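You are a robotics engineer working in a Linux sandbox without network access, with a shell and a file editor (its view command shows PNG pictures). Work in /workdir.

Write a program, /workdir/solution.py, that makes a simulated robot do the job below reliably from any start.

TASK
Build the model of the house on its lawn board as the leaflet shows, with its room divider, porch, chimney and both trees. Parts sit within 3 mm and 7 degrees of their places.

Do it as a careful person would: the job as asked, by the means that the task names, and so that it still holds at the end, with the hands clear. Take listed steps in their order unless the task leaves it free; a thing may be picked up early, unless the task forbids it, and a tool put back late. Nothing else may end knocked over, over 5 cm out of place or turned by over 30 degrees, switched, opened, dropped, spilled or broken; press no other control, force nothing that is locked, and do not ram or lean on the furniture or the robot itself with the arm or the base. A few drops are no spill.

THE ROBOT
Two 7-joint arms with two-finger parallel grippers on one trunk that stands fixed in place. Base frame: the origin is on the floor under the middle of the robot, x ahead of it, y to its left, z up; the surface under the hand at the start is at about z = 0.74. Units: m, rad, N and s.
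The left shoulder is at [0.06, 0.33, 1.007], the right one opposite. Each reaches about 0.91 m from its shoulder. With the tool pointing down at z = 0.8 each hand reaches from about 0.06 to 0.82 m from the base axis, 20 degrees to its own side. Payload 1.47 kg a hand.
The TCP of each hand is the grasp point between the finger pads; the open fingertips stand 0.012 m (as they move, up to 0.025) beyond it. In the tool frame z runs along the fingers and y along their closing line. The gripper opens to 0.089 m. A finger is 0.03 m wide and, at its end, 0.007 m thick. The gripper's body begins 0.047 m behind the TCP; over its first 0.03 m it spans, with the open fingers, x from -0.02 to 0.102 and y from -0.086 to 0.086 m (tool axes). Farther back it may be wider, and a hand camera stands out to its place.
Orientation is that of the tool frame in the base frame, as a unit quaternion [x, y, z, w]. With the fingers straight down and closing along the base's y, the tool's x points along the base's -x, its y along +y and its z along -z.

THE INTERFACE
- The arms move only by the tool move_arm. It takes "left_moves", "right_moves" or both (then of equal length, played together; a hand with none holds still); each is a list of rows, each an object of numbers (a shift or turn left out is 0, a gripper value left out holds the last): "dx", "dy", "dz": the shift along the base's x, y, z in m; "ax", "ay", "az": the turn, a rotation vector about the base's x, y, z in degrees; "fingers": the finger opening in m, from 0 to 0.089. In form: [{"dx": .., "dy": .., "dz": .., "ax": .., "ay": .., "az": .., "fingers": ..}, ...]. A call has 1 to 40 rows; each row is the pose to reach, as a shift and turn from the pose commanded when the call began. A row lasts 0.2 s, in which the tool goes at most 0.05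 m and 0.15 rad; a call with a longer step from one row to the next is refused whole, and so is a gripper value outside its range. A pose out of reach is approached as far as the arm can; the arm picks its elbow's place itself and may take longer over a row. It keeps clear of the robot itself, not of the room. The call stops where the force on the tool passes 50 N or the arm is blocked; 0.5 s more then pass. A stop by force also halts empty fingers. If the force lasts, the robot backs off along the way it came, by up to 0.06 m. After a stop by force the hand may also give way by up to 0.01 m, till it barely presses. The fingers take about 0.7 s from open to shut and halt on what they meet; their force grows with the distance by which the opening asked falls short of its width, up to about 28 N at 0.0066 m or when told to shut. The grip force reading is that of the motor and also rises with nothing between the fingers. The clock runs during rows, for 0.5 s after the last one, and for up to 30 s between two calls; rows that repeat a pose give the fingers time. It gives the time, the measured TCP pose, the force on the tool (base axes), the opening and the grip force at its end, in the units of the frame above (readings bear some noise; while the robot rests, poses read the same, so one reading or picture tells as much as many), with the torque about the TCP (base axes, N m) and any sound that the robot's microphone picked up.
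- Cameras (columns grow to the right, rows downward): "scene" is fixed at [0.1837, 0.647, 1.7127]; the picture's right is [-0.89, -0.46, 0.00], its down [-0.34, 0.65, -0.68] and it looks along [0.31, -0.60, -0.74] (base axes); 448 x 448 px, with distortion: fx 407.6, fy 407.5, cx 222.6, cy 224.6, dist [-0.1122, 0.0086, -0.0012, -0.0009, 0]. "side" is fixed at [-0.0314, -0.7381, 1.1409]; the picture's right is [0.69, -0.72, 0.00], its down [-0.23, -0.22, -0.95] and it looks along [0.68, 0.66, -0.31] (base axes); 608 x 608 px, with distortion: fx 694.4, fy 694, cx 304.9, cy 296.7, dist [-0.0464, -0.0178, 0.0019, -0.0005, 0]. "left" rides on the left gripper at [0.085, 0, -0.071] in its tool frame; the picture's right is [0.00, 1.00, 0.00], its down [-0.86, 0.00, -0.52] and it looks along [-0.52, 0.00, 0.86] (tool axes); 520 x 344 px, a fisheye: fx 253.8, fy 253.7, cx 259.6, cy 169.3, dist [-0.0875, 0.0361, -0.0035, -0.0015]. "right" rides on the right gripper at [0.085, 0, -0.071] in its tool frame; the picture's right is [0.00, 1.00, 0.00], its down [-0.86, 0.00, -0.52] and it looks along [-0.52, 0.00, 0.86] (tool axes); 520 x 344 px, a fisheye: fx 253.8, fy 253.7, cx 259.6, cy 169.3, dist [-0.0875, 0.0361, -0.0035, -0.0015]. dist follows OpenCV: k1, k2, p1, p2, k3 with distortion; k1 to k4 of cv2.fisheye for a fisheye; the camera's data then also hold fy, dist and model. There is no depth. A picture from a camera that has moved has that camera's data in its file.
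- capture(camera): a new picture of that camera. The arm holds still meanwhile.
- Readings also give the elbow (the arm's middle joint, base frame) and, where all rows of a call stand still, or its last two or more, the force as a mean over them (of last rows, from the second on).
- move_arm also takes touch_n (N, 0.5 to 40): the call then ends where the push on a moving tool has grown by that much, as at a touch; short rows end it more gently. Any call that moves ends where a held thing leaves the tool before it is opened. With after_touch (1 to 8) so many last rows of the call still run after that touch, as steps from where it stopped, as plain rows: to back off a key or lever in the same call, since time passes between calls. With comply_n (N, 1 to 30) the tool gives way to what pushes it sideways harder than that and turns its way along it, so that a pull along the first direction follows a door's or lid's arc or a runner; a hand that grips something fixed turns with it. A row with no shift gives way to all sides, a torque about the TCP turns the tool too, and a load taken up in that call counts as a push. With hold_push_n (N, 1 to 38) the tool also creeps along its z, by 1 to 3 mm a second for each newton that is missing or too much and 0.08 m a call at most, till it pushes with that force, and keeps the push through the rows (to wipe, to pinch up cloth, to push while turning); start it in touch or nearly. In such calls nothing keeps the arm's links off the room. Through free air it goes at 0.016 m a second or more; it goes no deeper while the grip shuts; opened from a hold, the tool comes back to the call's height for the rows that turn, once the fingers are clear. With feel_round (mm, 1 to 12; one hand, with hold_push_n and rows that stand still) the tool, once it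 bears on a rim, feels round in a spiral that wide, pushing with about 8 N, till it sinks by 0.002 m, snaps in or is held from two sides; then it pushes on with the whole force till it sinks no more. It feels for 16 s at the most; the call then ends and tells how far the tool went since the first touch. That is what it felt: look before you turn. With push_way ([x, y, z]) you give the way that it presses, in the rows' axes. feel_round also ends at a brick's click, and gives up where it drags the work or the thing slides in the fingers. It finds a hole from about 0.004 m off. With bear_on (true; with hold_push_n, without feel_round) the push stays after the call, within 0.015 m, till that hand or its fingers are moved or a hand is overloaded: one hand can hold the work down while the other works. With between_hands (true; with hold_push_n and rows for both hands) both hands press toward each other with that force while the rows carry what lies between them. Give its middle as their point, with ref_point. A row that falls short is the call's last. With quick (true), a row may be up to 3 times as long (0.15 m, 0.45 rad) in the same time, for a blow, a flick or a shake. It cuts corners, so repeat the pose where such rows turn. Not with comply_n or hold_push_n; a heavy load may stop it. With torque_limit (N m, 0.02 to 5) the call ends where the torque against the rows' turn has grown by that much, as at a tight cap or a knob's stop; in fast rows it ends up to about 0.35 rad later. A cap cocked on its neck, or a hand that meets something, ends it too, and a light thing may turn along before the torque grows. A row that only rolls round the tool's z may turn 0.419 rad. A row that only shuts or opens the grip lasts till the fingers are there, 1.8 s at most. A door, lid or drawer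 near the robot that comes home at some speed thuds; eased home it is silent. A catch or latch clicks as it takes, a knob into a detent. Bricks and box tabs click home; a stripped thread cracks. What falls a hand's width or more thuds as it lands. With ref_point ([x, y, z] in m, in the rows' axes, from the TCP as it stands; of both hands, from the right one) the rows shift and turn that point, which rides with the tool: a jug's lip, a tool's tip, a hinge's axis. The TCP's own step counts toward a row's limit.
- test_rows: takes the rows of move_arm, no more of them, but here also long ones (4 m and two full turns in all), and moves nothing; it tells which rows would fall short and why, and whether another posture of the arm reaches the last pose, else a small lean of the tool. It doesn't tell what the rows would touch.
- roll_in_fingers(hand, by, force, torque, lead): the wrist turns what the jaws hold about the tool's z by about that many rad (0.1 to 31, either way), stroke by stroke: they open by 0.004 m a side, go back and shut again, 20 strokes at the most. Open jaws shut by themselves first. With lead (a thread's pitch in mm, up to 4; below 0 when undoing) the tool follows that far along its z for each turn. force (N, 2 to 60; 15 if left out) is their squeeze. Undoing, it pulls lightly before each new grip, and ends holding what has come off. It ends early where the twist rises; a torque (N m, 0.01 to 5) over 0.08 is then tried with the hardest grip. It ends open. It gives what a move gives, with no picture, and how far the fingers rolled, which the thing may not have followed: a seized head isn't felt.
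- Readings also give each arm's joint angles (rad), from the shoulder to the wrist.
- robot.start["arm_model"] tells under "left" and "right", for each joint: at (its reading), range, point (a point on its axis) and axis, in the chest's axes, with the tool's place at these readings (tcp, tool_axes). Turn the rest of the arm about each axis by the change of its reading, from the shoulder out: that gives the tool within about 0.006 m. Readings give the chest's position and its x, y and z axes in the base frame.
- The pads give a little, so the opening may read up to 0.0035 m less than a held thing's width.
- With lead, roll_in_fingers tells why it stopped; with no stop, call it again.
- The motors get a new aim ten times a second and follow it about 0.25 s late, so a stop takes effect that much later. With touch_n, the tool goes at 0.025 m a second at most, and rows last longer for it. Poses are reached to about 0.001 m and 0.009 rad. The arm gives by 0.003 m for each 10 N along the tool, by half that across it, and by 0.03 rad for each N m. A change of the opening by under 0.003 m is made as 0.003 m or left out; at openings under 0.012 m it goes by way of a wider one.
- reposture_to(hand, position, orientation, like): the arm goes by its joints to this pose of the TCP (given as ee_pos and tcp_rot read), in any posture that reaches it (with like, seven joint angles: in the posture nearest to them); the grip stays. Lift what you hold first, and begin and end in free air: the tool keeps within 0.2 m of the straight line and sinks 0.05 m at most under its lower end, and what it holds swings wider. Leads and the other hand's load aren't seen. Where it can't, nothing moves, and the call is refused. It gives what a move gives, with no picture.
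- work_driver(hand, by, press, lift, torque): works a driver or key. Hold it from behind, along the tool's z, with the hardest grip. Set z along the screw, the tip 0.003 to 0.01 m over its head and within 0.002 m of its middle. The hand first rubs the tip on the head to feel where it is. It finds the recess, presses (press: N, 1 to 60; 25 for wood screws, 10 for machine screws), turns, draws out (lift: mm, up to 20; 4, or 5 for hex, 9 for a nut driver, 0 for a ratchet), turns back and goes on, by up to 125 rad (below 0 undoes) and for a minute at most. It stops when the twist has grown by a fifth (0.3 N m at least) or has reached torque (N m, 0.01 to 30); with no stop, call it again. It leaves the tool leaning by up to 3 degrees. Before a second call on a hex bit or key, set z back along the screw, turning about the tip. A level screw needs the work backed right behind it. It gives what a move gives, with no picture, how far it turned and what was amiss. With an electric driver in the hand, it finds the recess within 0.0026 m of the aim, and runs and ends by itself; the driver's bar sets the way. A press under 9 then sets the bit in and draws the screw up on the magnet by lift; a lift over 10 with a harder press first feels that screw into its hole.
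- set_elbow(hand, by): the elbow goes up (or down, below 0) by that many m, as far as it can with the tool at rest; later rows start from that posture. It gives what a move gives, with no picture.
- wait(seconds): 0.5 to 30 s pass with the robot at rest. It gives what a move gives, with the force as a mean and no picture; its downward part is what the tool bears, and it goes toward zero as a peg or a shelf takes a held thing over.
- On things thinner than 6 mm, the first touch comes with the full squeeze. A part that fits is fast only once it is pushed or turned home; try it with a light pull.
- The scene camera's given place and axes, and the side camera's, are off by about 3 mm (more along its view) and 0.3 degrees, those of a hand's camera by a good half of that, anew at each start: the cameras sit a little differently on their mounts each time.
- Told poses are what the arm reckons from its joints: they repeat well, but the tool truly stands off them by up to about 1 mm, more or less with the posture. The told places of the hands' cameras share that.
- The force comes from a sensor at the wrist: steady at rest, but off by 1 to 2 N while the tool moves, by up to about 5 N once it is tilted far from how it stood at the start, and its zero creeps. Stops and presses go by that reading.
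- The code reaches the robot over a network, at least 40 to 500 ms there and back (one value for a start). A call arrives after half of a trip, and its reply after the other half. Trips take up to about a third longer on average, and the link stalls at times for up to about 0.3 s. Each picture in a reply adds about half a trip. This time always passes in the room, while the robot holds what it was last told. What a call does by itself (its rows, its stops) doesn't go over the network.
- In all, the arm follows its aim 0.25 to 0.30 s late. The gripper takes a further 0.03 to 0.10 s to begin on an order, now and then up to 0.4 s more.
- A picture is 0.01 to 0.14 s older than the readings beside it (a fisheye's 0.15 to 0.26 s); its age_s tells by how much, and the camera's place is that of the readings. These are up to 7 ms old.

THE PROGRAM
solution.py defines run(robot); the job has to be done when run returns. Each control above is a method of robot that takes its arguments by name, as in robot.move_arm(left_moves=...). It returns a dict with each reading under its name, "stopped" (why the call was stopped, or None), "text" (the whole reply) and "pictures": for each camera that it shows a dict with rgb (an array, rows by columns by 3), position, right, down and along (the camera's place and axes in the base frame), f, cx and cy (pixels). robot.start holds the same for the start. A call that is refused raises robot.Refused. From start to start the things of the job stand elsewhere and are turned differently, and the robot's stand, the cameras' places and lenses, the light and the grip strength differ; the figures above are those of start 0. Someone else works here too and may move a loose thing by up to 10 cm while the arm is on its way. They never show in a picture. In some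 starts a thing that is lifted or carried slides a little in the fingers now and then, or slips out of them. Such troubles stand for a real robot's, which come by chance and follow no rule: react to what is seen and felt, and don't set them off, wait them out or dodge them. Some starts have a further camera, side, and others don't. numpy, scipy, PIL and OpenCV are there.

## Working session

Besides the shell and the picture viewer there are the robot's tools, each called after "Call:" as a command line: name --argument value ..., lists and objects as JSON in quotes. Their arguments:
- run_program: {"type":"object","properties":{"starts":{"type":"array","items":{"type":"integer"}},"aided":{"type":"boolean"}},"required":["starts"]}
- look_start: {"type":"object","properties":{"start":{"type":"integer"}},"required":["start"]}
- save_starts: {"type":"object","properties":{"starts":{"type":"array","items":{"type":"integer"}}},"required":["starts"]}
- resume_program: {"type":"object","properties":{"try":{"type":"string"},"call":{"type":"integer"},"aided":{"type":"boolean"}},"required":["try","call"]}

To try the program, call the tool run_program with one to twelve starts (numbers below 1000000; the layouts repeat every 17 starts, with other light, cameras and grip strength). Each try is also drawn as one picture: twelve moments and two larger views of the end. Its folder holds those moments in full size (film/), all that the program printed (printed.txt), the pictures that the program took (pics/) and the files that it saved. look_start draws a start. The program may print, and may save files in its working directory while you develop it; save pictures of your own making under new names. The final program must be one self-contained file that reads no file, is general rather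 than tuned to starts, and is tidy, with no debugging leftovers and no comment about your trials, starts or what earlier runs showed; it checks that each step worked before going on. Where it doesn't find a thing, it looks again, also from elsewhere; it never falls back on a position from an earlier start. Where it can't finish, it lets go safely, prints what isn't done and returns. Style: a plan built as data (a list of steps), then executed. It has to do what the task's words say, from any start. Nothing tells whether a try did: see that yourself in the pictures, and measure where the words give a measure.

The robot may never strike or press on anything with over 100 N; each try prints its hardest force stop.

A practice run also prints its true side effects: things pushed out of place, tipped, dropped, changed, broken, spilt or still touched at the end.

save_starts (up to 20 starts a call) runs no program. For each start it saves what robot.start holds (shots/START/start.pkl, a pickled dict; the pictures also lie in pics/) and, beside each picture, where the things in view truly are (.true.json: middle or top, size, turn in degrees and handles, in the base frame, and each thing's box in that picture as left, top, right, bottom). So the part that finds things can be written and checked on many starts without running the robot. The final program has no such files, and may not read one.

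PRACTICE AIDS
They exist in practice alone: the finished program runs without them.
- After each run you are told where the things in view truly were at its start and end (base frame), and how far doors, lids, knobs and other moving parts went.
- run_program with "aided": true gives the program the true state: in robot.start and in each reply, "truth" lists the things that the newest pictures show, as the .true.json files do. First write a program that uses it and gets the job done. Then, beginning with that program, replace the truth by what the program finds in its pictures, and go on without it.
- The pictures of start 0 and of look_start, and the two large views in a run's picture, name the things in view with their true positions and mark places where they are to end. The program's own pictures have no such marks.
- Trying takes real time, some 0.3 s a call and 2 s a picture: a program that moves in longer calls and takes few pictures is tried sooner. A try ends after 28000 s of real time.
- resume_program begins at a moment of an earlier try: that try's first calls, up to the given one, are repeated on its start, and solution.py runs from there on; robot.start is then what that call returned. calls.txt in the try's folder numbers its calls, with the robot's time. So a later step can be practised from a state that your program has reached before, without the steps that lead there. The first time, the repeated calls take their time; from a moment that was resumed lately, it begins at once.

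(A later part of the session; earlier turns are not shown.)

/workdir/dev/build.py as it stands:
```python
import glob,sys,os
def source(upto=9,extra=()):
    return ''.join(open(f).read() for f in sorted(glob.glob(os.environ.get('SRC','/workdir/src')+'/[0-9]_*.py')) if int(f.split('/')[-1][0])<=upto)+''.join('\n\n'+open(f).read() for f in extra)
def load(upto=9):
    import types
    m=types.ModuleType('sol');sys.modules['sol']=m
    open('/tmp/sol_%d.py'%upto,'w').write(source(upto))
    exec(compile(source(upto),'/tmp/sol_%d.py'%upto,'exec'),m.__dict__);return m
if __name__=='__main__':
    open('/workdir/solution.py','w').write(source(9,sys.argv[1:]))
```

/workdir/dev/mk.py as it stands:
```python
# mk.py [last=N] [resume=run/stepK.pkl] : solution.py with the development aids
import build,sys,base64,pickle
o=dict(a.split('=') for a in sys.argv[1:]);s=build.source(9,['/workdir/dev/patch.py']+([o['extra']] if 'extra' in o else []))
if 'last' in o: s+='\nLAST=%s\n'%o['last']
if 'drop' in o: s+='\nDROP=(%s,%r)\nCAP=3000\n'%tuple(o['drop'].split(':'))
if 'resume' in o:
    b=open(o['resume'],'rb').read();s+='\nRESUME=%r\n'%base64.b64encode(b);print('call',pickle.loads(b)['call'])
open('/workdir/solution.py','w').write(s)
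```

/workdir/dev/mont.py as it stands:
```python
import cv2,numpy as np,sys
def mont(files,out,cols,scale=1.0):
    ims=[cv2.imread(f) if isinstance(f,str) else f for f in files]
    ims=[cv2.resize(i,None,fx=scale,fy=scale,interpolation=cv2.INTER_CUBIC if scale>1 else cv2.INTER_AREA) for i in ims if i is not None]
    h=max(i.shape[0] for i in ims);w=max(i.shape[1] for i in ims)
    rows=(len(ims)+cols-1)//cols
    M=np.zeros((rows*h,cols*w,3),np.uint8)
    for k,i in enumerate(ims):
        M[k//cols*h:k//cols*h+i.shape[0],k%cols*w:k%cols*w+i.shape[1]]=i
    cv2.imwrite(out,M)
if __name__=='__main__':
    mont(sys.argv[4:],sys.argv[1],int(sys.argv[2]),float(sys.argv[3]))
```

```bash
cd /workdir/dev; cat /tmp/fn.log; pkill -f finds.py; python3 mk.py drop=0.12:all
```

```text
ok   14.0_0352_column_search 4 old [391.   1.] new [3. 0.] tilt 90
ok   14.0_0363_column_search 4 old [444.   4.] new [2. 0.] tilt 90
BAD  14.10_0639_column_search 4 old [488.  91.] new [356.  90.] tilt 0
BAD  14.10_0743_canopy_search 4 old [28. 40.] new [36. 41.] tilt 49
BAD  14.10_0769_roof_search 4 old [15. 50.] new [30. 48.] tilt 180
BAD  14.10_0923_column_search 4 old [240.  79.] new [420.   0.] tilt 19
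BAD  14.10_0938_column_search 4 old [237.  62.] new [395.   0.] tilt 19
BAD  14.10_0949_column_search 4 old None new [420.   0.] tilt 19
BAD  14.10_0959_column_search 8 old None new [418.   0.] tilt 19
BAD  14.10_0969_column_search 4 old [237.  71.] new [411.   0.] tilt 19
BAD  14.10_0980_column_search 4 old None new [409.   0.] tilt 19
BAD  14.10_0990_column_search 8 old None new [429.   0.] tilt 19
ok   14.12_0094_door_search 4 old [8. 2.] new [2. 0.] tilt 90
ok   14.12_0514_chimney_search 4 old [9. 2.] new [2. 0.] tilt 0
ok   14.13_0158_window_search 4 old None new [1. 1.] tilt 47
ok   14.13_0168_window_search 8 old None new [1. 1.] tilt 47
ok   14.13_0178_window_search 4 old [28. 23.] new [1. 0.] tilt 47
ok   14.5_0059_divider_search 4 old [  7. 179.] new [1. 0.] tilt 180
ok   14.5_0070_divider_search 4 old [  7. 180.] new [1. 0.] tilt 180
ok   14.5_0081_divider_search 4 old [  7. 179.] new [1. 0.] tilt 180
ok   14.5_0092_divider_search 4 old [  6. 179.] new [1. 0.] tilt 180
ok   14.5_0103_divider_search 4 old [  7. 179.] new [1. 0.] tilt 180
```

Call:
run_program --starts '[114,115,116,117,118,119,120,121,122,123,124,125]' --aided true

```text
start 114: the program ran to its end; ended at 1369 s after 741 calls; force stops 0; side effects: none; picture: runs/020_start114/film.png
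truly, at the start (base frame, m): room divider middle [0.609, 0.206, 0.784], turned -103.0 degrees; doorway wall middle [0.652, 0.196, 0.788], turned -103.0 degrees; window wall middle [0.695, 0.186, 0.788], turned -103.0 degrees; gable wall middle [0.738, 0.176, 0.806], turned -103.0 degrees; gable wall middle [0.781, 0.166, 0.806], turned -103.0 degrees; model door middle [0.465, -0.307, 0.777], turned -96.0 degrees; porch column middle [0.459, -0.363, 0.782], turned -96.0 degrees; porch column middle [0.453, -0.419, 0.782], turned -96.0 degrees; model fir middle [0.44, -0.472, 0.755], turned -142.0 degrees; model maple middle [0.77, -0.275, 0.772], turned 85.0 degrees; model chimney middle [0.509, -0.425, 0.818], turned -96.0 degrees; porch canopy middle [0.479, -0.15, 0.745], turned -88.0 degrees; model roof middle [0.666, -0.421, 0.771], turned -2.0 degrees; small parts holder middle [0.487, -0.366, 0.749], turned -96.0 degrees; lawn board middle [0.63, -0.1, 0.75], turned -90.0 degrees
truly, at the end (base frame, m): room divider middle [0.656, -0.066, 0.786], turned 180.0 degrees; doorway wall middle [0.604, -0.101, 0.79], turned -90.0 degrees; window wall middle [0.706, -0.101, 0.79], turned -90.0 degrees; gable wall middle [0.655, -0.182, 0.808], turned 180.0 degrees; gable wall middle [0.656, -0.02, 0.808], turned 180.0 degrees; model door middle [0.605, -0.101, 0.779], turned -90.0 degrees; porch column middle [0.576, -0.073, 0.784], turned -90.0 degrees; porch column middle [0.577, -0.129, 0.784], turned -45.0 degrees; model fir middle [0.576, 0.022, 0.795], turned -37.0 degrees; model maple middle [0.575, -0.223, 0.784], turned 106.0 degrees; model chimney middle [0.683, -0.151, 0.82], turned -90.0 degrees; porch canopy middle [0.576, -0.102, 0.813], turned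 -90.0 degrees; model roof middle [0.655, -0.102, 0.847], turned -90.0 degrees; small parts holder middle [0.487, -0.366, 0.749], turned -97.0 degrees
[306] gable: it does not go home
[668] fir: FORCED DROP
[741] The house is built.

start 115: the program ran to its end; ended at 980 s after 578 calls; force stops 0; side effects: none; picture: runs/020_start115/film.png
truly, at the start (base frame, m): room divider middle [0.556, 0.161, 0.784], turned -91.0 degrees; doorway wall middle [0.6, 0.161, 0.788], turned -91.0 degrees; window wall middle [0.644, 0.16, 0.788], turned -91.0 degrees; gable wall middle [0.688, 0.159, 0.806], turned -91.0 degrees; gable wall middle [0.732, 0.159, 0.806], turned -91.0 degrees; model door middle [0.493, -0.325, 0.777], turned -91.0 degrees; porch column middle [0.491, -0.381, 0.782], turned -91.0 degrees; porch column middle [0.49, -0.437, 0.782], turned -91.0 degrees; model fir middle [0.445, -0.252, 0.755], turned -97.0 degrees; model maple middle [0.498, -0.512, 0.772], turned 128.0 degrees; model chimney middle [0.546, -0.438, 0.818], turned -91.0 degrees; porch canopy middle [0.46, -0.017, 0.745], turned -99.0 degrees; model roof middle [0.678, -0.427, 0.771], turned -88.0 degrees; small parts holder middle [0.519, -0.382, 0.749], turned -91.0 degrees; lawn board middle [0.63, -0.1, 0.75], turned -90.0 degrees; wall holder middle [0.644, 0.16, 0.749], turned -91.0 degrees
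truly, at the end (base frame, m): room divider middle [0.656, -0.065, 0.786], turned 180.0 degrees; doorway wall middle [0.604, -0.1, 0.79], turned -90.0 degrees; window wall middle [0.706, -0.1, 0.79], turned -90.0 degrees; gable wall middle [0.655, -0.181, 0.808], turned 0.0 degrees; gable wall middle [0.656, -0.019, 0.808], turned 0.0 degrees; model door middle [0.604, -0.1, 0.779], turned -90.0 degrees; porch column middle [0.576, -0.072, 0.784], turned -90.0 degrees; porch column middle [0.576, -0.128, 0.784], turned -45.0 degrees; model fir middle [0.575, 0.022, 0.795], turned 52.0 degrees; model maple middle [0.576, -0.222, 0.784], turned 162.0 degrees; model chimney middle [0.683, -0.15, 0.82], turned -90.0 degrees; porch canopy middle [0.577, -0.099, 0.813], turned -90.0 degrees; model roof middle [0.655, -0.099, 0.847], turned -90.0 degrees; small parts holder middle [0.519, -0.382, 0.749], turned -91.0 degrees
[578] The house is built.

start 116: the program ran to its end; ended at 1181 s after 545 calls; force stops 0; side effects: none; picture: runs/020_start116/film.png
truly, at the start (base frame, m): room divider middle [0.593, 0.361, 0.784], turned -91.0 degrees; doorway wall middle [0.637, 0.36, 0.788], turned -91.0 degrees; window wall middle [0.681, 0.359, 0.788], turned -91.0 degrees; gable wall middle [0.725, 0.359, 0.806], turned -91.0 degrees; gable wall middle [0.769, 0.358, 0.806], turned -91.0 degrees; model door middle [0.561, -0.157, 0.777], turned -84.0 degrees; porch column middle [0.567, -0.213, 0.782], turned -84.0 degrees; porch column middle [0.572, -0.269, 0.782], turned -84.0 degrees; model fir middle [0.555, -0.351, 0.755], turned -86.0 degrees; model maple middle [0.622, -0.208, 0.782], turned -84.0 degrees; model chimney middle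 [0.628, -0.263, 0.818], turned -84.0 degrees; porch canopy middle [0.552, 0.033, 0.745], turned -49.0 degrees; model roof middle [0.779, -0.299, 0.771], turned -101.0 degrees; small parts holder middle [0.595, -0.21, 0.749], turned -84.0 degrees
truly, at the end (base frame, m): room divider middle [0.681, 0.087, 0.786], turned 1.0 degrees; doorway wall middle [0.63, 0.051, 0.79], turned -89.0 degrees; window wall middle [0.733, 0.053, 0.79], turned -89.0 degrees; gable wall middle [0.682, -0.029, 0.808], turned -179.0 degrees; gable wall middle [0.742, 0.357, 0.806], turned -92.0 degrees; model door middle [0.631, 0.052, 0.779], turned -89.0 degrees; porch column middle [0.567, -0.213, 0.782], turned -84.0 degrees; porch column middle [0.572, -0.269, 0.782], turned -84.0 degrees; model fir middle [0.555, -0.351, 0.755], turned -86.0 degrees; model maple middle [0.622, -0.208, 0.782], turned -84.0 degrees; model chimney middle [0.628, -0.263, 0.818], turned -84.0 degrees; porch canopy middle [0.574, -0.467, 0.745], turned -90.0 degrees; model roof middle [0.779, -0.299, 0.771], turned -101.0 degrees; small parts holder middle [0.595, -0.21, 0.749], turned -84.0 degrees; lawn board middle [0.656, 0.052, 0.75], turned -89.0 degrees
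[49] divider: FORCED DROP
[79] divider: there was no way to take it from where it lay
[129] divider: it has moved
[261] doorway wall: FORCED DROP
[456] gable: the arm can't follow the path
[465] gable: there was no way to take it from where it lay
[545] GAVE UP the gable could not be done

start 117: the program ran to its end; ended at 953 s after 578 calls; force stops 0; side effects: none; picture: runs/020_start117/film.png
truly, at the start (base frame, m): room divider middle [0.602, 0.258, 0.784], turned -69.0 degrees; doorway wall middle [0.643, 0.274, 0.788], turned -69.0 degrees; window wall middle [0.684, 0.29, 0.788], turned -69.0 degrees; gable wall middle [0.725, 0.305, 0.806], turned -69.0 degrees; gable wall middle [0.767, 0.321, 0.806], turned -69.0 degrees; model door middle [0.599, -0.267, 0.777], turned -95.0 degrees; porch column middle [0.594, -0.323, 0.782], turned -95.0 degrees; porch column middle [0.589, -0.379, 0.782], turned -95.0 degrees; model fir middle [0.57, 0.044, 0.755], turned -15.0 degrees; model maple middle [0.535, -0.077, 0.772], turned -176.0 degrees; model chimney middle [0.644, -0.384, 0.818], turned -95.0 degrees; porch canopy middle [0.569, -0.069, 0.745], turned -78.0 degrees; model roof middle [0.763, -0.301, 0.771], turned -91.0 degrees; small parts holder middle [0.622, -0.325, 0.749], turned -95.0 degrees
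truly, at the end (base frame, m): room divider middle [0.686, 0.033, 0.786], turned -1.0 degrees; doorway wall middle [0.634, -0.001, 0.79], turned -92.0 degrees; window wall middle [0.736, -0.003, 0.79], turned -91.0 degrees; gable wall middle [0.683, -0.083, 0.808], turned -1.0 degrees; gable wall middle [0.687, 0.079, 0.808], turned -1.0 degrees; model door middle [0.634, -0.001, 0.779], turned -91.0 degrees; porch column middle [0.607, 0.028, 0.784], turned -91.0 degrees; porch column middle [0.598, -0.203, 0.772], turned -82.0 degrees; model fir middle [0.611, 0.448, 0.755], turned 56.0 degrees; model maple middle [0.657, -0.271, 0.782], turned 168.0 degrees; model chimney middle [0.645, -0.383, 0.818], turned -96.0 degrees; porch canopy middle [0.599, -0.492, 0.745], turned -120.0 degrees; model roof middle [0.763, -0.301, 0.771], turned -91.0 degrees; wall holder middle [0.684, 0.29, 0.749], turned -69.0 degrees
[34] divider: FORCED DROP
[436] column: FORCED DROP
[466] column: there was no way to take it from where it lay
[479] column: the left hand can't reach that far
[578] GAVE UP the column could not be done

start 118: the program ran to its end; ended at 1012 s after 512 calls; force stops 0; side effects: none; picture: runs/020_start118/film.png
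truly, at the start (base frame, m): room divider middle [0.456, 0.285, 0.784], turned -80.0 degrees; doorway wall middle [0.5, 0.292, 0.788], turned -80.0 degrees; window wall middle [0.543, 0.3, 0.788], turned -80.0 degrees; gable wall middle [0.586, 0.308, 0.806], turned -80.0 degrees; gable wall middle [0.63, 0.315, 0.806], turned -80.0 degrees; model door middle [0.382, -0.206, 0.777], turned -80.0 degrees; porch column middle [0.392, -0.262, 0.782], turned -80.0 degrees; porch column middle [0.401, -0.317, 0.782], turned -80.0 degrees; model fir middle [0.394, -0.381, 0.755], turned 117.0 degrees; model maple middle [0.391, -0.132, 0.772], turned 103.0 degrees; model chimney middle [0.456, -0.307, 0.818], turned -80.0 degrees; porch canopy middle [0.358, 0.039, 0.745], turned -127.0 degrees; model roof middle [0.585, -0.367, 0.771], turned -102.0 degrees; wall holder middle [0.543, 0.3, 0.749], turned -80.0 degrees; small parts holder middle [0.419, -0.257, 0.749], turned -80.0 degrees; lawn board middle [0.53, 0.0, 0.75], turned -90.0 degrees
truly, at the end (base frame, m): room divider middle [0.555, 0.035, 0.786], turned -180.0 degrees; doorway wall middle [0.504, 0.0, 0.79], turned -90.0 degrees; window wall middle [0.606, 0.0, 0.79], turned -90.0 degrees; gable wall middle [0.555, -0.081, 0.808], turned 180.0 degrees; gable wall middle [0.555, 0.081, 0.808], turned -180.0 degrees; model door middle [0.504, 0.0, 0.779], turned -90.0 degrees; porch column middle [0.476, 0.028, 0.784], turned -90.0 degrees; porch column middle [0.476, -0.028, 0.784], turned -45.0 degrees; model fir middle [0.475, 0.122, 0.795], turned 67.0 degrees; model maple middle [0.475, -0.122, 0.784], turned 106.0 degrees; model chimney middle [0.583, -0.051, 0.82], turned -90.0 degrees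; porch canopy middle [0.477, -0.001, 0.813], turned -90.0 degrees; model roof middle [0.555, -0.001, 0.847], turned -90.0 degrees; small parts holder middle [0.419, -0.257, 0.749], turned -80.0 degrees; wall holder middle [0.543, 0.3, 0.749], turned -80.0 degrees
[512] The house is built.

start 119: the program ran to its end; ended at 1466 s after 845 calls; force stops 0; side effects: none; picture: runs/020_start119/film.png
truly, at the start (base frame, m): room divider middle [0.603, 0.296, 0.784], turned -92.0 degrees; doorway wall middle [0.647, 0.295, 0.788], turned -92.0 degrees; window wall middle [0.691, 0.293, 0.788], turned -92.0 degrees; gable wall middle [0.735, 0.291, 0.806], turned -92.0 degrees; gable wall middle [0.779, 0.289, 0.806], turned -92.0 degrees; model door middle [0.482, -0.214, 0.777], turned -90.0 degrees; porch column middle [0.482, -0.27, 0.782], turned -90.0 degrees; porch column middle [0.482, -0.326, 0.782], turned -90.0 degrees; model fir middle [0.441, -0.135, 0.755], turned -34.0 degrees; model maple middle [0.464, -0.421, 0.772], turned 47.0 degrees; model chimney middle [0.538, -0.326, 0.818], turned -90.0 degrees; porch canopy middle [0.476, 0.026, 0.745], turned -96.0 degrees; model roof middle [0.682, -0.34, 0.771], turned 111.0 degrees; small parts holder middle [0.51, -0.27, 0.749], turned -90.0 degrees; lawn board middle [0.63, 0.0, 0.75], turned -90.0 degrees
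truly, at the end (base frame, m): room divider middle [0.655, 0.035, 0.786], turned 180.0 degrees; doorway wall middle [0.604, 0.0, 0.79], turned -90.0 degrees; window wall middle [0.706, 0.0, 0.79], turned -90.0 degrees; gable wall middle [0.655, -0.081, 0.808], turned 180.0 degrees; gable wall middle [0.655, 0.081, 0.808], turned 180.0 degrees; model door middle [0.604, 0.0, 0.779], turned -90.0 degrees; porch column middle [0.577, 0.028, 0.784], turned -79.0 degrees; porch column middle [0.577, -0.028, 0.784], turned -45.0 degrees; model fir middle [0.576, 0.122, 0.795], turned 5.0 degrees; model maple middle [0.575, -0.122, 0.784], turned 81.0 degrees; model chimney middle [0.683, -0.05, 0.82], turned -90.0 degrees; porch canopy middle [0.576, 0.001, 0.813], turned 89.0 degrees; model roof middle [0.655, -0.001, 0.847], turned -90.0 degrees; small parts holder middle [0.509, -0.269, 0.749], turned -90.0 degrees
[299] column: FORCED DROP
[457] canopy: the board is not where it was
[522] roof: stopped in row 4 (right hand): the held thing left the tool
[748] fir: stopped in row 15 (right hand): the held thing left the tool
[845] The house is built.

start 120: the program ran to its end; ended at 1583 s after 927 calls; force stops 0; side effects: none; picture: runs/020_start120/film.png
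truly, at the start (base frame, m): room divider middle [0.631, 0.398, 0.784], turned -73.0 degrees; doorway wall middle [0.673, 0.411, 0.788], turned -73.0 degrees; window wall middle [0.715, 0.424, 0.788], turned -73.0 degrees; gable wall middle [0.757, 0.437, 0.806], turned -73.0 degrees; gable wall middle [0.799, 0.45, 0.806], turned -73.0 degrees; model door middle [0.529, -0.135, 0.777], turned -98.0 degrees; porch column middle [0.522, -0.191, 0.782], turned -98.0 degrees; porch column middle [0.514, -0.246, 0.782], turned -98.0 degrees; model fir middle [0.508, 0.151, 0.765], turned -34.0 degrees; model maple middle [0.614, -0.138, 0.772], turned -164.0 degrees; model chimney middle [0.57, -0.254, 0.818], turned -98.0 degrees; porch canopy middle [0.519, 0.153, 0.745], turned -103.0 degrees; model roof middle [0.751, -0.282, 0.771], turned 0.0 degrees; small parts holder middle [0.55, -0.195, 0.749], turned -98.0 degrees; lawn board middle [0.68, 0.1, 0.75], turned -90.0 degrees; leaflet middle [0.982, -0.193, 0.873], turned -91.0 degrees
truly, at the end (base frame, m): room divider middle [0.688, 0.135, 0.786], turned 180.0 degrees; doorway wall middle [0.637, 0.1, 0.79], turned -90.0 degrees; window wall middle [0.739, 0.1, 0.79], turned -90.0 degrees; gable wall middle [0.688, 0.019, 0.808], turned 180.0 degrees; gable wall middle [0.689, 0.181, 0.808], turned 0.0 degrees; model door middle [0.638, 0.1, 0.779], turned -90.0 degrees; porch column middle [0.546, -0.458, 0.745], turned 150.0 degrees; porch column middle [0.514, -0.246, 0.782], turned -98.0 degrees; model fir middle [0.568, 0.551, 0.755], turned 89.0 degrees; model maple middle [0.614, -0.138, 0.772], turned -164.0 degrees; model chimney middle [0.57, -0.254, 0.818], turned -98.0 degrees; porch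 canopy middle [0.626, 0.634, 0.745], turned -30.0 degrees; model roof middle [0.751, -0.282, 0.771], turned 0.0 degrees; small parts holder middle [0.549, -0.195, 0.749], turned -98.0 degrees
[134] divider: it does not go home
[346] window wall: FORCED DROP
[546] column: FORCED DROP
[597] column: it did not come to lie as planned
[927] GAVE UP the column could not be done

start 121: the program ran to its end; ended at 786 s after 458 calls; force stops 0; side effects: none; picture: runs/020_start121/film.png
truly, at the start (base frame, m): room divider middle [0.629, 0.394, 0.784], turned -120.0 degrees; doorway wall middle [0.667, 0.372, 0.788], turned -120.0 degrees; window wall middle [0.705, 0.35, 0.788], turned -120.0 degrees; gable wall middle [0.743, 0.328, 0.806], turned -120.0 degrees; gable wall middle [0.781, 0.306, 0.806], turned -120.0 degrees; model door middle [0.544, -0.145, 0.777], turned -89.0 degrees; porch column middle [0.544, -0.201, 0.782], turned -89.0 degrees; porch column middle [0.545, -0.257, 0.782], turned -89.0 degrees; model fir middle [0.521, -0.03, 0.765], turned 173.0 degrees; model maple middle [0.515, -0.39, 0.772], turned 32.0 degrees; model chimney middle [0.601, -0.257, 0.818], turned -89.0 degrees; porch canopy middle [0.52, -0.038, 0.745], turned -116.0 degrees; model roof middle [0.739, -0.332, 0.771], turned -100.0 degrees; small parts holder middle [0.572, -0.201, 0.749], turned -89.0 degrees; lawn board middle [0.68, 0.05, 0.75], turned -90.0 degrees; wall holder middle [0.705, 0.35, 0.749], turned -120.0 degrees
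truly, at the end (base frame, m): room divider middle [0.687, 0.086, 0.786], turned -179.0 degrees; doorway wall middle [0.636, 0.051, 0.79], turned -89.0 degrees; window wall middle [0.743, 0.051, 0.79], turned 90.0 degrees; gable wall middle [0.503, 0.084, 0.796], turned -90.0 degrees; gable wall middle [0.781, 0.306, 0.806], turned -120.0 degrees; model door middle [0.637, 0.051, 0.779], turned -90.0 degrees; porch column middle [0.545, -0.201, 0.782], turned -89.0 degrees; porch column middle [0.545, -0.257, 0.782], turned -89.0 degrees; model fir middle [0.52, 0.262, 0.755], turned -179.0 degrees; model maple middle [0.515, -0.39, 0.772], turned 32.0 degrees; model chimney middle [0.601, -0.257, 0.818], turned -89.0 degrees; porch canopy middle [0.563, -0.48, 0.745], turned -150.0 degrees; model roof middle [0.739, -0.332, 0.771], turned -100.0 degrees; small parts holder middle [0.573, -0.201, 0.749], turned -89.0 degrees; lawn board middle [0.662, 0.051, 0.75], turned -90.0 degrees; leaflet middle [0.981, -0.188, 0.873], turned -92.0 degrees
[35] divider: FORCED DROP
[296] gable: FORCED DROP
[375] gable: there was no way to take it from where it lay
[458] GAVE UP the gable could not be done

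start 122: the program ran to its end; ended at 946 s after 521 calls; force stops 0; side effects: none; picture: runs/020_start122/film.png
truly, at the start (base frame, m): room divider middle [0.659, 0.25, 0.784], turned -86.0 degrees; doorway wall middle [0.703, 0.253, 0.788], turned -86.0 degrees; window wall middle [0.747, 0.256, 0.788], turned -86.0 degrees; gable wall middle [0.791, 0.259, 0.806], turned -86.0 degrees; gable wall middle [0.835, 0.261, 0.806], turned -86.0 degrees; model door middle [0.476, -0.264, 0.777], turned -95.0 degrees; porch column middle [0.471, -0.32, 0.782], turned -95.0 degrees; porch column middle [0.466, -0.376, 0.782], turned -95.0 degrees; model fir middle [0.464, 0.025, 0.755], turned 6.0 degrees; model maple middle [0.48, -0.081, 0.782], turned -83.0 degrees; model chimney middle [0.522, -0.381, 0.818], turned -95.0 degrees; porch canopy middle [0.47, -0.107, 0.745], turned -97.0 degrees; model roof middle [0.657, -0.404, 0.771], turned -97.0 degrees; lawn board middle [0.63, -0.05, 0.75], turned -90.0 degrees; small parts holder middle [0.499, -0.322, 0.749], turned -95.0 degrees; wall holder middle [0.747, 0.256, 0.749], turned -86.0 degrees
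truly, at the end (base frame, m): room divider middle [0.655, -0.015, 0.786], turned -180.0 degrees; doorway wall middle [0.604, -0.05, 0.79], turned -90.0 degrees; window wall middle [0.706, -0.05, 0.79], turned -90.0 degrees; gable wall middle [0.655, -0.132, 0.808], turned 0.0 degrees; gable wall middle [0.655, 0.031, 0.808], turned 0.0 degrees; model door middle [0.604, -0.05, 0.779], turned -90.0 degrees; porch column middle [0.576, -0.023, 0.784], turned -116.0 degrees; porch column middle [0.477, -0.348, 0.791], turned -101.0 degrees; model fir middle [0.464, 0.025, 0.755], turned 6.0 degrees; model maple middle [0.48, -0.081, 0.782], turned -83.0 degrees; model chimney middle [0.522, -0.381, 0.818], turned -95.0 degrees; porch canopy middle [0.47, -0.107, 0.745], turned -97.0 degrees; model roof middle [0.657, -0.404, 0.771], turned -97.0 degrees; wall holder middle [0.747, 0.256, 0.749], turned -86.0 degrees; small parts holder middle [0.499, -0.322, 0.749], turned -95.0 degrees
[348] column: FORCED DROP
[382] column: the column is not where it was
[412] column: there was no way to take it from where it lay
[455] column: the left hand can't reach that far
[521] GAVE UP the column could not be done

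start 123: the program ran to its end; ended at 1344 s after 744 calls; force stops 0; side effects: none; picture: runs/020_start123/film.png
truly, at the start (base frame, m): room divider middle [0.688, 0.281, 0.784], turned -86.0 degrees; doorway wall middle [0.732, 0.284, 0.788], turned -86.0 degrees; window wall middle [0.776, 0.287, 0.788], turned -86.0 degrees; gable wall middle [0.82, 0.29, 0.806], turned -86.0 degrees; gable wall middle [0.864, 0.293, 0.806], turned -86.0 degrees; model door middle [0.532, -0.214, 0.777], turned -90.0 degrees; porch column middle [0.532, -0.27, 0.782], turned -90.0 degrees; porch column middle [0.532, -0.326, 0.782], turned -90.0 degrees; model fir middle [0.556, 0.039, 0.755], turned 8.0 degrees; model maple middle [0.468, -0.327, 0.772], turned 37.0 degrees; model chimney middle [0.588, -0.326, 0.818], turned -90.0 degrees; porch canopy middle [0.517, 0.139, 0.745], turned 68.0 degrees; model roof middle [0.73, -0.299, 0.771], turned -93.0 degrees; small parts holder middle [0.56, -0.27, 0.749], turned -90.0 degrees; lawn board middle [0.68, 0.0, 0.75], turned -90.0 degrees
truly, at the end (base frame, m): room divider middle [0.7, 0.036, 0.786], turned -179.0 degrees; doorway wall middle [0.649, 0.001, 0.79], turned -89.0 degrees; window wall middle [0.752, 0.002, 0.79], turned -89.0 degrees; gable wall middle [0.701, -0.08, 0.808], turned -179.0 degrees; gable wall middle [0.699, 0.082, 0.808], turned 1.0 degrees; model door middle [0.65, 0.001, 0.779], turned -89.0 degrees; porch column middle [0.621, 0.028, 0.784], turned -89.0 degrees; porch column middle [0.622, -0.028, 0.784], turned -44.0 degrees; model fir middle [0.619, 0.122, 0.795], turned 23.0 degrees; model maple middle [0.623, -0.122, 0.784], turned 61.0 degrees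; model chimney middle [0.729, -0.048, 0.82], turned -89.0 degrees; porch canopy middle [0.622, -0.001, 0.813], turned 91.0 degrees; model roof middle [0.7, 0.001, 0.847], turned -89.0 degrees; small parts holder middle [0.56, -0.27, 0.749], turned -90.0 degrees
[45] pull on the rack: it has moved
[107] door: FORCED DROP
[671] fir: stopped in row 7 (right hand): the held thing left the tool
[744] The house is built.

start 124: the program ran to its end; ended at 1752 s after 992 calls; force stops 0; side effects: none; picture: runs/020_start124/film.png
truly, at the start (base frame, m): room divider middle [0.694, 0.403, 0.784], turned -124.0 degrees; doorway wall middle [0.731, 0.378, 0.788], turned -124.0 degrees; window wall middle [0.767, 0.354, 0.788], turned -124.0 degrees; gable wall middle [0.804, 0.329, 0.806], turned -124.0 degrees; gable wall middle [0.84, 0.304, 0.806], turned -124.0 degrees; model door middle [0.524, -0.155, 0.777], turned -91.0 degrees; porch column middle [0.522, -0.211, 0.782], turned -91.0 degrees; porch column middle [0.521, -0.267, 0.782], turned -91.0 degrees; model fir middle [0.553, -0.375, 0.755], turned -23.0 degrees; model maple middle [0.53, 0.061, 0.772], turned 138.0 degrees; model chimney middle [0.577, -0.268, 0.818], turned -91.0 degrees; porch canopy middle [0.522, -0.064, 0.745], turned 111.0 degrees; model roof middle [0.728, -0.295, 0.771], turned -116.0 degrees; small parts holder middle [0.55, -0.211, 0.749], turned -91.0 degrees; lawn board middle [0.68, 0.05, 0.75], turned -90.0 degrees
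truly, at the end (base frame, m): room divider middle [0.689, 0.085, 0.786], turned 180.0 degrees; doorway wall middle [0.638, 0.05, 0.79], turned -90.0 degrees; window wall middle [0.74, 0.05, 0.79], turned 90.0 degrees; gable wall middle [0.689, -0.031, 0.808], turned 180.0 degrees; gable wall middle [0.689, 0.131, 0.808], turned 180.0 degrees; model door middle [0.638, 0.05, 0.779], turned -90.0 degrees; porch column middle [0.61, 0.079, 0.784], turned -90.0 degrees; porch column middle [0.61, 0.023, 0.784], turned 11.0 degrees; model fir middle [0.609, 0.172, 0.795], turned 4.0 degrees; model maple middle [0.608, -0.071, 0.784], turned 136.0 degrees; model chimney middle [0.717, 0.0, 0.82], turned -90.0 degrees; porch canopy middle [0.611, 0.051, 0.813], turned 90.0 degrees; model roof middle [0.689, 0.05, 0.847], turned -90.0 degrees
[354] column: stopped in row 7 (right hand): the held thing left the tool
[408] column: it did not come to lie as planned
[491] column: it has moved
[713] fir: FORCED DROP
[808] fir: stopped in row 9 (right hand): the held thing left the tool
[956] fir: it does not go home
[992] The house is built.

start 125: the program ran to its end; ended at 1033 s after 551 calls; force stops 0; side effects: none; picture: runs/020_start125/film.png
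truly, at the start (base frame, m): room divider middle [0.485, 0.236, 0.784], turned -91.0 degrees; doorway wall middle [0.529, 0.235, 0.788], turned -91.0 degrees; window wall middle [0.573, 0.234, 0.788], turned -91.0 degrees; gable wall middle [0.617, 0.233, 0.806], turned -91.0 degrees; gable wall middle [0.661, 0.232, 0.806], turned -91.0 degrees; model door middle [0.454, -0.279, 0.777], turned -91.0 degrees; porch column middle [0.453, -0.335, 0.782], turned -91.0 degrees; porch column middle [0.451, -0.391, 0.782], turned -91.0 degrees; model fir middle [0.428, -0.043, 0.755], turned -114.0 degrees; model maple middle [0.548, -0.488, 0.772], turned -69.0 degrees; model chimney middle [0.507, -0.392, 0.818], turned -91.0 degrees; porch canopy middle [0.472, 0.035, 0.745], turned 23.0 degrees; model roof middle [0.676, -0.332, 0.771], turned -166.0 degrees; small parts holder middle [0.481, -0.335, 0.749], turned -91.0 degrees; wall holder middle [0.573, 0.234, 0.749], turned -91.0 degrees; lawn board middle [0.63, -0.05, 0.75], turned -90.0 degrees
truly, at the end (base frame, m): room divider middle [0.655, -0.016, 0.786], turned -180.0 degrees; doorway wall middle [0.604, -0.05, 0.79], turned -90.0 degrees; window wall middle [0.706, -0.05, 0.79], turned -90.0 degrees; gable wall middle [0.655, -0.131, 0.808], turned 180.0 degrees; gable wall middle [0.656, 0.031, 0.808], turned 180.0 degrees; model door middle [0.604, -0.05, 0.779], turned -90.0 degrees; porch column middle [0.577, -0.022, 0.784], turned -90.0 degrees; porch column middle [0.576, -0.078, 0.784], turned -44.0 degrees; model fir middle [0.576, 0.072, 0.795], turned -9.0 degrees; model maple middle [0.575, -0.172, 0.784], turned -31.0 degrees; model chimney middle [0.683, -0.1, 0.82], turned -90.0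 degrees; porch canopy middle [0.577, -0.051, 0.813], turned 91.0 degrees; model roof middle [0.655, -0.05, 0.847], turned -90.0 degrees; small parts holder middle [0.481, -0.335, 0.749], turned -92.0 degrees
[551] The house is built.
```

```bash
cd /workdir/dev; cat lg.sh; W=200 ./lg.sh 20.116 425 480
```

```text
#!/bin/bash
# lg.sh run.start from to [all]
d=$(ls -d /workdir/runs/$(printf %03d ${1%.*})_start${1#*.})
awk -v a=$2 -v b=$3 '$1>=a && $1<=b' $d/log.txt | { if [ -z "$4" ]; then grep -v "  move\|  repo\|   fit\|inhand\|locate \(board\|rack\|holder\) . views True\|locate .* 8 views True.*\] \['[0-9/.]*'\] "; else cat; fi; } | sed "s/ \+/ /g; s/'0\/0.00',\? \?//g; s/'//g; s/\[ /[/g" | cut -c1-${W:-190} | uniq -f2
 431 941 sight gable on board [82.1 24.6 70.8] lean [-0.2 0.2] yaw -90.4 true[-2.2 0.3 0.9] t0
 438 954 sight gable on board [81.9 24.6 3.9] lean [0.2 -0.4] yaw -89.9 true[-2.6 -0.2 1.1] t1
 442 966 text move_arm stopped in row 13 (left hand): the force on the tool changed by as much as was asked; the commanded pose now lies on the rows line, as far along as the tool got
 444 966 sight gable on board [81.1 24.4 -7. ] lean [0.3 0.1] yaw -89.9 true[-2.6 -0.2 0.9] t0
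 445 972 grip l 0.019 w19.2 F [-0.5, -0.1, -0.1]
 448 974 confirm gable size 6219 see 0.02 share 0.94 [-0.7 0.1 0.1 0.1 0.3 -0. ] true[-2.3 -0.2 0.3] t0
 448 974 STEP 8 build gable real 1623 cpu 270
 448 974 TAKE gable left tilt 0/0 stretch 0.93/0.90 hold [0. -0. 108.6] to [678.6 133. 752.7]
 456 987 text test_rows left hand would fall short: row 1 (row 1: the arm is stretched; short by 0.028 m and 0.122 rad; another posture of the arm reaches the last pose)
 456 987 PRINT gable: the arm cant follow the path
 457 990 grip l 0.0312 w31.2 F [-0.3, 0.0, -0.3]
 465 1002 confirm divider size 2864 see 0.01 share 0.90 [-0.1 0.1 0. -0.1 -0. 0. ] true[-1.8 -0.5 1.6] t0
 465 1002 confirm doorway wall size 2768 see 0.01 share 0.94 [0. 0. -0. 0.1 0.1 -0. ] true[-2. -0.4 0.9] t0
 465 1002 confirm window wall size 1527 see 0.01 share 0.92 [0. 0. 0. 0. -0. 0.] true[-3.2 -1.6 0.5] t0
 465 1002 confirm gable size 6271 see 0.05 share 0.86 [-0.1 0.2 0.2 -0.1 0.1 -0.1] true[-2.4 -1. 0.4] t0
 465 1002 PRINT gable: there was no way to take it from where it lay
 473 1021 confirm divider size 2883 see 0.02 share 0.91 [-0.1 0.1 0. -0.1 -0. -0. ] true[-0.9 -0.1 1.3] t0
 473 1021 confirm doorway wall size 2802 see 0.01 share 0.95 [-0. 0.1 0. 0. 0.1 -0. ] true[-1.1 -0. 0.6] t0
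 473 1021 confirm window wall size 1548 see 0.01 share 0.94 [0. 0. -0. 0. 0. 0.] true[-2.2 -1. 0.3] t0
 473 1021 confirm gable size 6302 see 0.05 share 0.88 [-0.1 0.2 0.2 -0.1 0.1 -0.1] true[-1.3 -0.5 0.2] t0
 473 1021 PRINT gable: there was no way to take it from where it lay
```

```bash
cd /workdir/dev; W=200 ./lg.sh 20.117 436 500
```

```text
 436 707 grip r 0 w0.0 F [0.3, 0.7, 0.5]
 436 707 PRINT column: FORCED DROP
 437 708 grip r 0.012 w12.0 F [0.3, 0.7, 0.2]
 459 743 locate column 8 views True [895.2 -194.9 745.7] tilt 90 true[297.2 8.1 -26.3] t0 NEW [21/0.81, 6/0.61, 7/0.74, 8/0.76, 23/0.85, 10/0.76, 17/0.79, 11/0.74, 3/0.56, 7/0.61, 17/0.56, 25/0.83, 21
 466 765 confirm divider size 1241 see 0.02 share 0.89 [0. -0. -0. -0. -0. 0.] true[1.2 -0.3 0.6] t0
 466 765 confirm doorway wall size 2340 see 0.00 share 0.91 [-0. -0. -0. 0. -0. -0.1] true[0.9 0.4 0.3] t0
 466 765 confirm window wall size 1168 see 0.01 share 0.93 [0. 0. -0. -0. -0. 0.] true[1. -0.1 0.4] t0
 466 765 confirm gable size 6453 see 0.04 share 0.92 [0. -0. 0. 0. 0.1 -0. ] true[0.9 0.3 0.5] t0
 466 765 confirm gable size 5311 see 0.01 share 0.91 [0. 0. 0. 0. 0.1 0.1] true[1.2 0.3 0.6] t0
 466 765 confirm column size 398 see 0.00 share 0.87 [-0. -0. 0. 0. -0.1 -0. ] true[0.7 0.3 0.9] t0
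 466 765 SLIDE column
 466 765 PRINT column: there was no way to take it from where it lay
 478 804 text move_arm left hand out of reach, approached as far as the arm can: row 9 (row 9: joint 7 at its end (1 is at the shoulder); short by 0.044 m and 0.07 rad)
 479 806 PRINT column: the left hand cant reach that far
 489 820 text move_arm left hand out of reach, approached as far as the arm can: row 9 (row 9: joint 7 at its end (1 is at the shoulder); short by 0.044 m and 0.07 rad)
 490 821 PRINT column: the left hand cant reach that far
 500 836 text move_arm left hand out of reach, approached as far as the arm can: row 9 (row 9: joint 7 at its end (1 is at the shoulder); short by 0.044 m and 0.07 rad)
```

```bash
cd /workdir/dev; W=220 ./lg.sh 20.116 448 458 all; W=220 ./lg.sh 20.116 0 48 | grep -i "take\|step\|print"; grep "STEP\|TAKE" ../runs/020_start116/log.txt | cut -c1-170
```

```text
 448 974 locate board 2 views True [654.5 51.6 750.7] tilt 0 true[-1.5 -0.4 0.7] t0 [0.3 -0.5 0.1 -0.1 -0.1 0.1] [492/0.77] 1.7s
 448 974 fit [447, 448] gable [-0. 0. 0. 0. -0.1 -0. ] [314 332] c0.90 true[-1.9 -0.2 0.2] t0 | cam [-1.2 -1. -0.4 -0. -0. 0.2] | board [-0.1 0.1 -0.3 0.1 0. 0. ] [1529 1884] c0.61 true[-1.6 -0.3 0.5] t0
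 448 974 confirm gable size 6219 see 0.02 share 0.94 [-0.7 0.1 0.1 0.1 0.3 -0. ] true[-2.3 -0.2 0.3] t0
 448 974 STEP 8 build gable real 1623 cpu 270
 448 974 TAKE gable left tilt 0/0 stretch 0.93/0.90 hold [0. -0. 108.6] to [678.6 133. 752.7]
 449 979 move r by [0. 0. 24.3] err [1.4 1.3 -0.4 0. 0.1 -0.1] F [-0.1, -0.2, -0.1] w88.8 
 450 981 repo r [300. -500. 1019.6] err [0. -0.5 0.1 -0.1 -0.1 -0. ] like [-0.9 -0.5 0. 2.3 0.4 1.5 0.9] got [-0.9 -0.5 0. 2.4 0.4 1.5 0.9]
 451 983 move l by [0. 0. 108.9] err [0.8 -0.1 0.4 -0.6 -0.2 0. ] F [-0.3, 0.0, -0.2] w19.2 
 452 985 repo l [709.2 353.8 999.6] err [-0.3 1.4 0.4 -0.2 -0.1 0.1] like [-0. 0.7 0. 1. 0. 1.5 1.5] got [-0. 0.7 -0. 1. 0. 1.5 1.5]
 453 985 locate rack 1 views True [640.7 357.8 750.1] tilt 0 true[-1.3 -1.2 1.1] t0 [-0.6 0.8 -0.7 0.1 0. -0.1] [139/0.78] 0.1s
 454 987 move l by [20.1 0.8 -94.5] err [-0.3 0.2 -0.2 -0. -0.1 -0.2] F [-0.3, -0.1, -0.4] w19.2 
 455 987 locate rack 1 views True [640.6 357.8 749.5] tilt 0 true[-1.4 -1.2 0.5] t0 [-0.1 0. -0.6 -0. 0.1 0.1] [76/0.66] 0.1s
 455 987 fit [455] gable [0.1 -0. -0. 0. 0.8 -0.4] [31 152] c0.69 true[-12.4 -2. -0.2] t14 | rack [-0.1 -0. -0.1 0. 0. 0. ] [333 407] c0.78 true[-1.5 -1.2 0.4] t0
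 456 987 text test_rows left hand would fall short: row 1 (row 1: the arm is stretched; short by 0.028 m and 0.122 rad; another posture of the arm reaches the last pose)
 456 987 PRINT gable: the arm cant follow the path
 457 990 grip l 0.0312 w31.2 F [-0.3, 0.0, -0.3]
 458 992 move l by [-0. 0. 30.] err [0.5 -0.2 0.5 -0. 0. 0.2] F [-0.5, 0.1, -0.1] w31.2 
 0 0 STEP 0 survey real 0 cpu 1
 20 41 STEP 1 draw_near rack [509.4 -547.3 862.1 582.7] real 268 cpu 44
 20 41 TAKE divider left tilt 0/0 stretch 0.71/0.65 hold [-0. 0. 71.6] to [554.4 361. 750.3]
 35 97 STEP 2 build divider real 321 cpu 47
 35 97 TAKE divider left tilt 10/10 stretch 0.65/0.92 hold [30.4 0. 71.4] to [756.1 83.4 751.6]
   0     0 STEP 0 survey  real 0 cpu 1
  20    41 STEP 1 draw_near rack [ 509.4 -547.3  862.1  582.7] real 268 cpu 44
  20    41 TAKE divider left tilt 0/0 stretch 0.71/0.65 hold [-0.   0.  71.6] to [554.4 361.  750.3]
  35    97 STEP 2 build divider  real 321 cpu 47
  35    97 TAKE divider left tilt 10/10 stretch 0.65/0.92 hold [30.4  0.  71.4] to [756.1  83.4 751.6]
 101   234 TAKE divider left tilt 15/0 stretch 0.90/0.67 hold [-18.   16.8  34. ] to [589.4 192.7 743.6]
 122   306 TAKE divider left tilt 0/45 stretch 0.68/0.76 hold [18.  16.8 34. ] to [579.4  24.  925.6]
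 162   391 TAKE divider left tilt 0/45 stretch 0.67/0.76 hold [18.  16.8 34. ] to [579.4  24.  925.6]
 177   454 TAKE divider right tilt 48/20 stretch 0.56/0.97 hold [-43.5   0.   83.7] to [755.9  83.1 751.5]
 211   512 STEP 3 build door  real 929 cpu 177
 211   512 TAKE door left tilt 10/10 stretch 0.91/0.94 hold [-2.4  0.  54.4] to [701.3  49.1 751.2]
 245   570 STEP 4 build doorway wall  real 1004 cpu 185
 245   570 TAKE doorway wall left tilt 20/20 stretch 0.75/0.92 hold [-4.6  0.  77.8] to [704.4  51.4 752.3]
 290   670 TAKE doorway wall left tilt 20/20 stretch 0.81/0.92 hold [ 4.6  0.  77.8] to [701.2  49.4 752.6]
 332   748 STEP 5 draw_near board  real 1276 cpu 225
 332   748 TAKE canopy right tilt 0/0 stretch 0.83/0.70 hold [-0.   0.  18.2] to [ 569.4 -467.3  739.7]
 354   793 TAKE doorway wall left tilt 20/20 stretch 0.92/0.80 hold [ 4.6  0.  77.8] to [624.2  51.8 752. ]
 372   830 STEP 6 build window wall  real 1373 cpu 234
 372   830 TAKE window wall left tilt 30/30 stretch 0.83/0.94 hold [-9.3  0.  81.1] to [732.6  53.8 752.3]
 407   898 STEP 7 build gable  real 1499 cpu 253
 407   898 TAKE gable left tilt 10/10 stretch 0.86/0.90 hold [30.4  0.  93.4] to [681.  -30.3 753. ]
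 448   974 STEP 8 build gable  real 1623 cpu 270
 448   974 TAKE gable left tilt 0/0 stretch 0.93/0.90 hold [  0.   -0.  108.6] to [678.6 133.  752.7]
```

```bash
cd /workdir/dev; W=260 ./lg.sh 20.117 459 459 all | grep column; W=200 ./lg.sh 20.117 466 480 all | grep -v "fit\|confirm"; cat fx.py; cat tr.py
```

```text
 459 743 locate column 8 views True [895.2 -194.9 745.7] tilt 90 true[297.2 8.1 -26.3] t0 NEW [21/0.81, 6/0.61, 7/0.74, 8/0.76, 23/0.85, 10/0.76, 17/0.79, 11/0.74, 3/0.56, 7/0.61, 17/0.56, 25/0.83, 21/0.80] 15.5s
 466 765 locate board 2 views True [661.4 -1.7 750.7] tilt 0 true[1.4 0.3 0.7] t0 [0.8 -0. 0.2 -0. 0. 0. ] [1225/0.94] 0.8s
 466 765 SLIDE column
 466 765 PRINT column: there was no way to take it from where it lay
 467 786 move r by [0. 0. 25.3] err [-0.4 -0.1 1. 0. -0.2 -0. ] F [-1.0, 0.7, -0.1] w88.9 
 468 788 repo r [300. -500. 1020.8] err [-0.3 0.1 0.1 0.1 -0.1 -0.1] like [-0.9 -0.5 0. 2.3 0.4 1.5 0.9] got [-0.9 -0.5 -0. 2.3 0.4 1.5 0.9]
 469 793 repo l [420. 380. 1020.8] err [0. -0.1 -0.2 0. -0.1 0. ] like [-0.1 -0.4 0. 2.3 0. 1.3 -2.8] got [-0.1 -0.4 -0. 2.3 -0. 1.3 -2.7]
 470 794 move l by [0. 0.1 0.2] err [-0.1 0. -0.2 0. -0.1 0.1] F [-0.7, 0.0, -0.1] w88.9 
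 472 796 move l by [200.3 -20. -0.1] err [0.6 0.1 0. 0.1 0.1 -0. ] F [-0.8, 0.0, 0.0] w88.9 
 474 798 move l by [-0.4 -260.3 0.1] err [-0.5 -0.3 -0.1 0. 0.2 0.1] F [-0.7, 0.1, -0.2] w88.9 
 476 800 move l by [-199.2 0.1 -0.5] err [0.7 -0.2 -0.4 0. -0.2 -0.3] F [-0.2, -0.1, 0.1] w88.9 
 478 804 text move_arm left hand out of reach, approached as far as the arm can: row 9 (row 9: joint 7 at its end (1 is at the shoulder); short by 0.044 m and 0.07 rad)
 479 806 move l by [179.4 400.1 0.6] err [-50.6 -82.3 8.3 0.1 0.2 8.2] F [-0.3, -0.2, -0.1] w88.9 
 479 806 PRINT column: the left hand cant reach that far
 480 809 repo l [420. 380. 1020.8] err [0.6 0.2 -0.9 -0.2 0.2 0. ] like [-0.1 -0.4 0. 2.3 0. 1.3 -2.8] got [-0.1 -0.4 -0. 2.3 -0. 1.3 -2.8]
# fx.py run.start:call:name ... : re-runs recorded locates; picture in view/a.png
import pickle,glob,os,sys,cv2,numpy as np,replay,functools,time
import finds
from finds import S,err,crop,mont
@functools.lru_cache(4)
def index(run):
    d=replay.rundir(run);R=replay.records(d);caps=[k for k,r in enumerate(R) if r[0]=='capture']
    pics=sorted((p for p in glob.glob(d+'/pics/*.png') if not os.path.basename(p).startswith('000_')),key=lambda p:int(os.path.basename(p).split('_')[0]))[-len(caps):]
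    f=open(d+'/finds.pkl','rb') if os.path.exists(d+'/finds.pkl') else None;recs=[]
    while True:
        try: recs.append(pickle.load(f))
        except Exception: break
    return dict(zip(caps,pics)),recs
NAMES=[t.name for t in S.Scene().everything]
def get(run,r):
    pics=index(run)[0];r=dict(r,views=[dict(v,image=cv2.imread(pics[v['call']])[...,::-1]) for v in r['views']])
    f='/tmp/fx_%d.pkl'%os.getpid();pickle.dump(r,open(f,'wb'));return finds.load(f)
def load(a,k=0):
    run,call,name=a.split(':')[:3];k=int((a.split(':')+[0])[3])
    return get(run,[r for r in index(run)[1] if r['views'][-1]['call']==int(call) and NAMES[r['part']].startswith(name)][k])
if __name__=='__main__':
    ims=[]
    for n in sys.argv[1:]:
        r,sc,part,views,truth=load(n);W=[];m=sc.measure
        def measure(root,views):
            x=m(root,views);e=err(root,root.frame,truth);W.append('%d/%d c%.2f%s(%.0f,%.0f)'%(*x,S.colour_match(sc.group(root),views,sc.known)[0],'p' if root.name not in sc.stands and sc.is_propped(root) else '',*e));return x
        sc.measure=measure;ok=sc.locate(part,views);print(n,' '.join(W),'=>',ok and np.round(err(part,part.local,truth)),{(tuple(np.round(t['centre'],3).tolist()),t['tilt']) for t in truth})
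        if not ok: part.local=None;ims.append(crop(part,views,np.array(truth[0]['centre']),n,300));continue
        c=part.middle;v=min(views,key=lambda v:np.linalg.norm(c-v.origin)*(1+np.linalg.norm(v.project(c)-v.centre)/200))
        ims.append(replay.draw(S,v,[part],sc.known,part,300,pad=20))
    mont(ims,'/workdir/view/a.png',5)
# tr.py run name from to : changes of the true pose (relative to the board) of things with that name
import sys,replay,numpy as np
R=replay.records(replay.rundir(sys.argv[1]));names=sys.argv[2].split(',');a,b=map(int,sys.argv[3:5]);last={};board=None
for k,(n,_,rep) in enumerate(R[:b]):
    T=rep.get('truth') or []
    for t in T:
        if t['name']=='lawn board': board=np.array(t['centre'])
    if k<a or n!='capture' or board is None: continue
    for name in names:
        c=sorted((tuple(np.round((np.array(t['centre'])-board)*1e3).astype(int).tolist())+(t['tilt'],) for t in T if name in t['name']),key=lambda x:x[1])
        o=last.get(name)
        if c and (o is None or any(min(np.abs(np.subtract(x,y)).max() for y in o)>1 for x in c)): print(k,name,c);last[name]=c+[y for y in (o or []) if len(c)<len(o) and min(abs(y[1]-x[1]) for x in c)>20]
```

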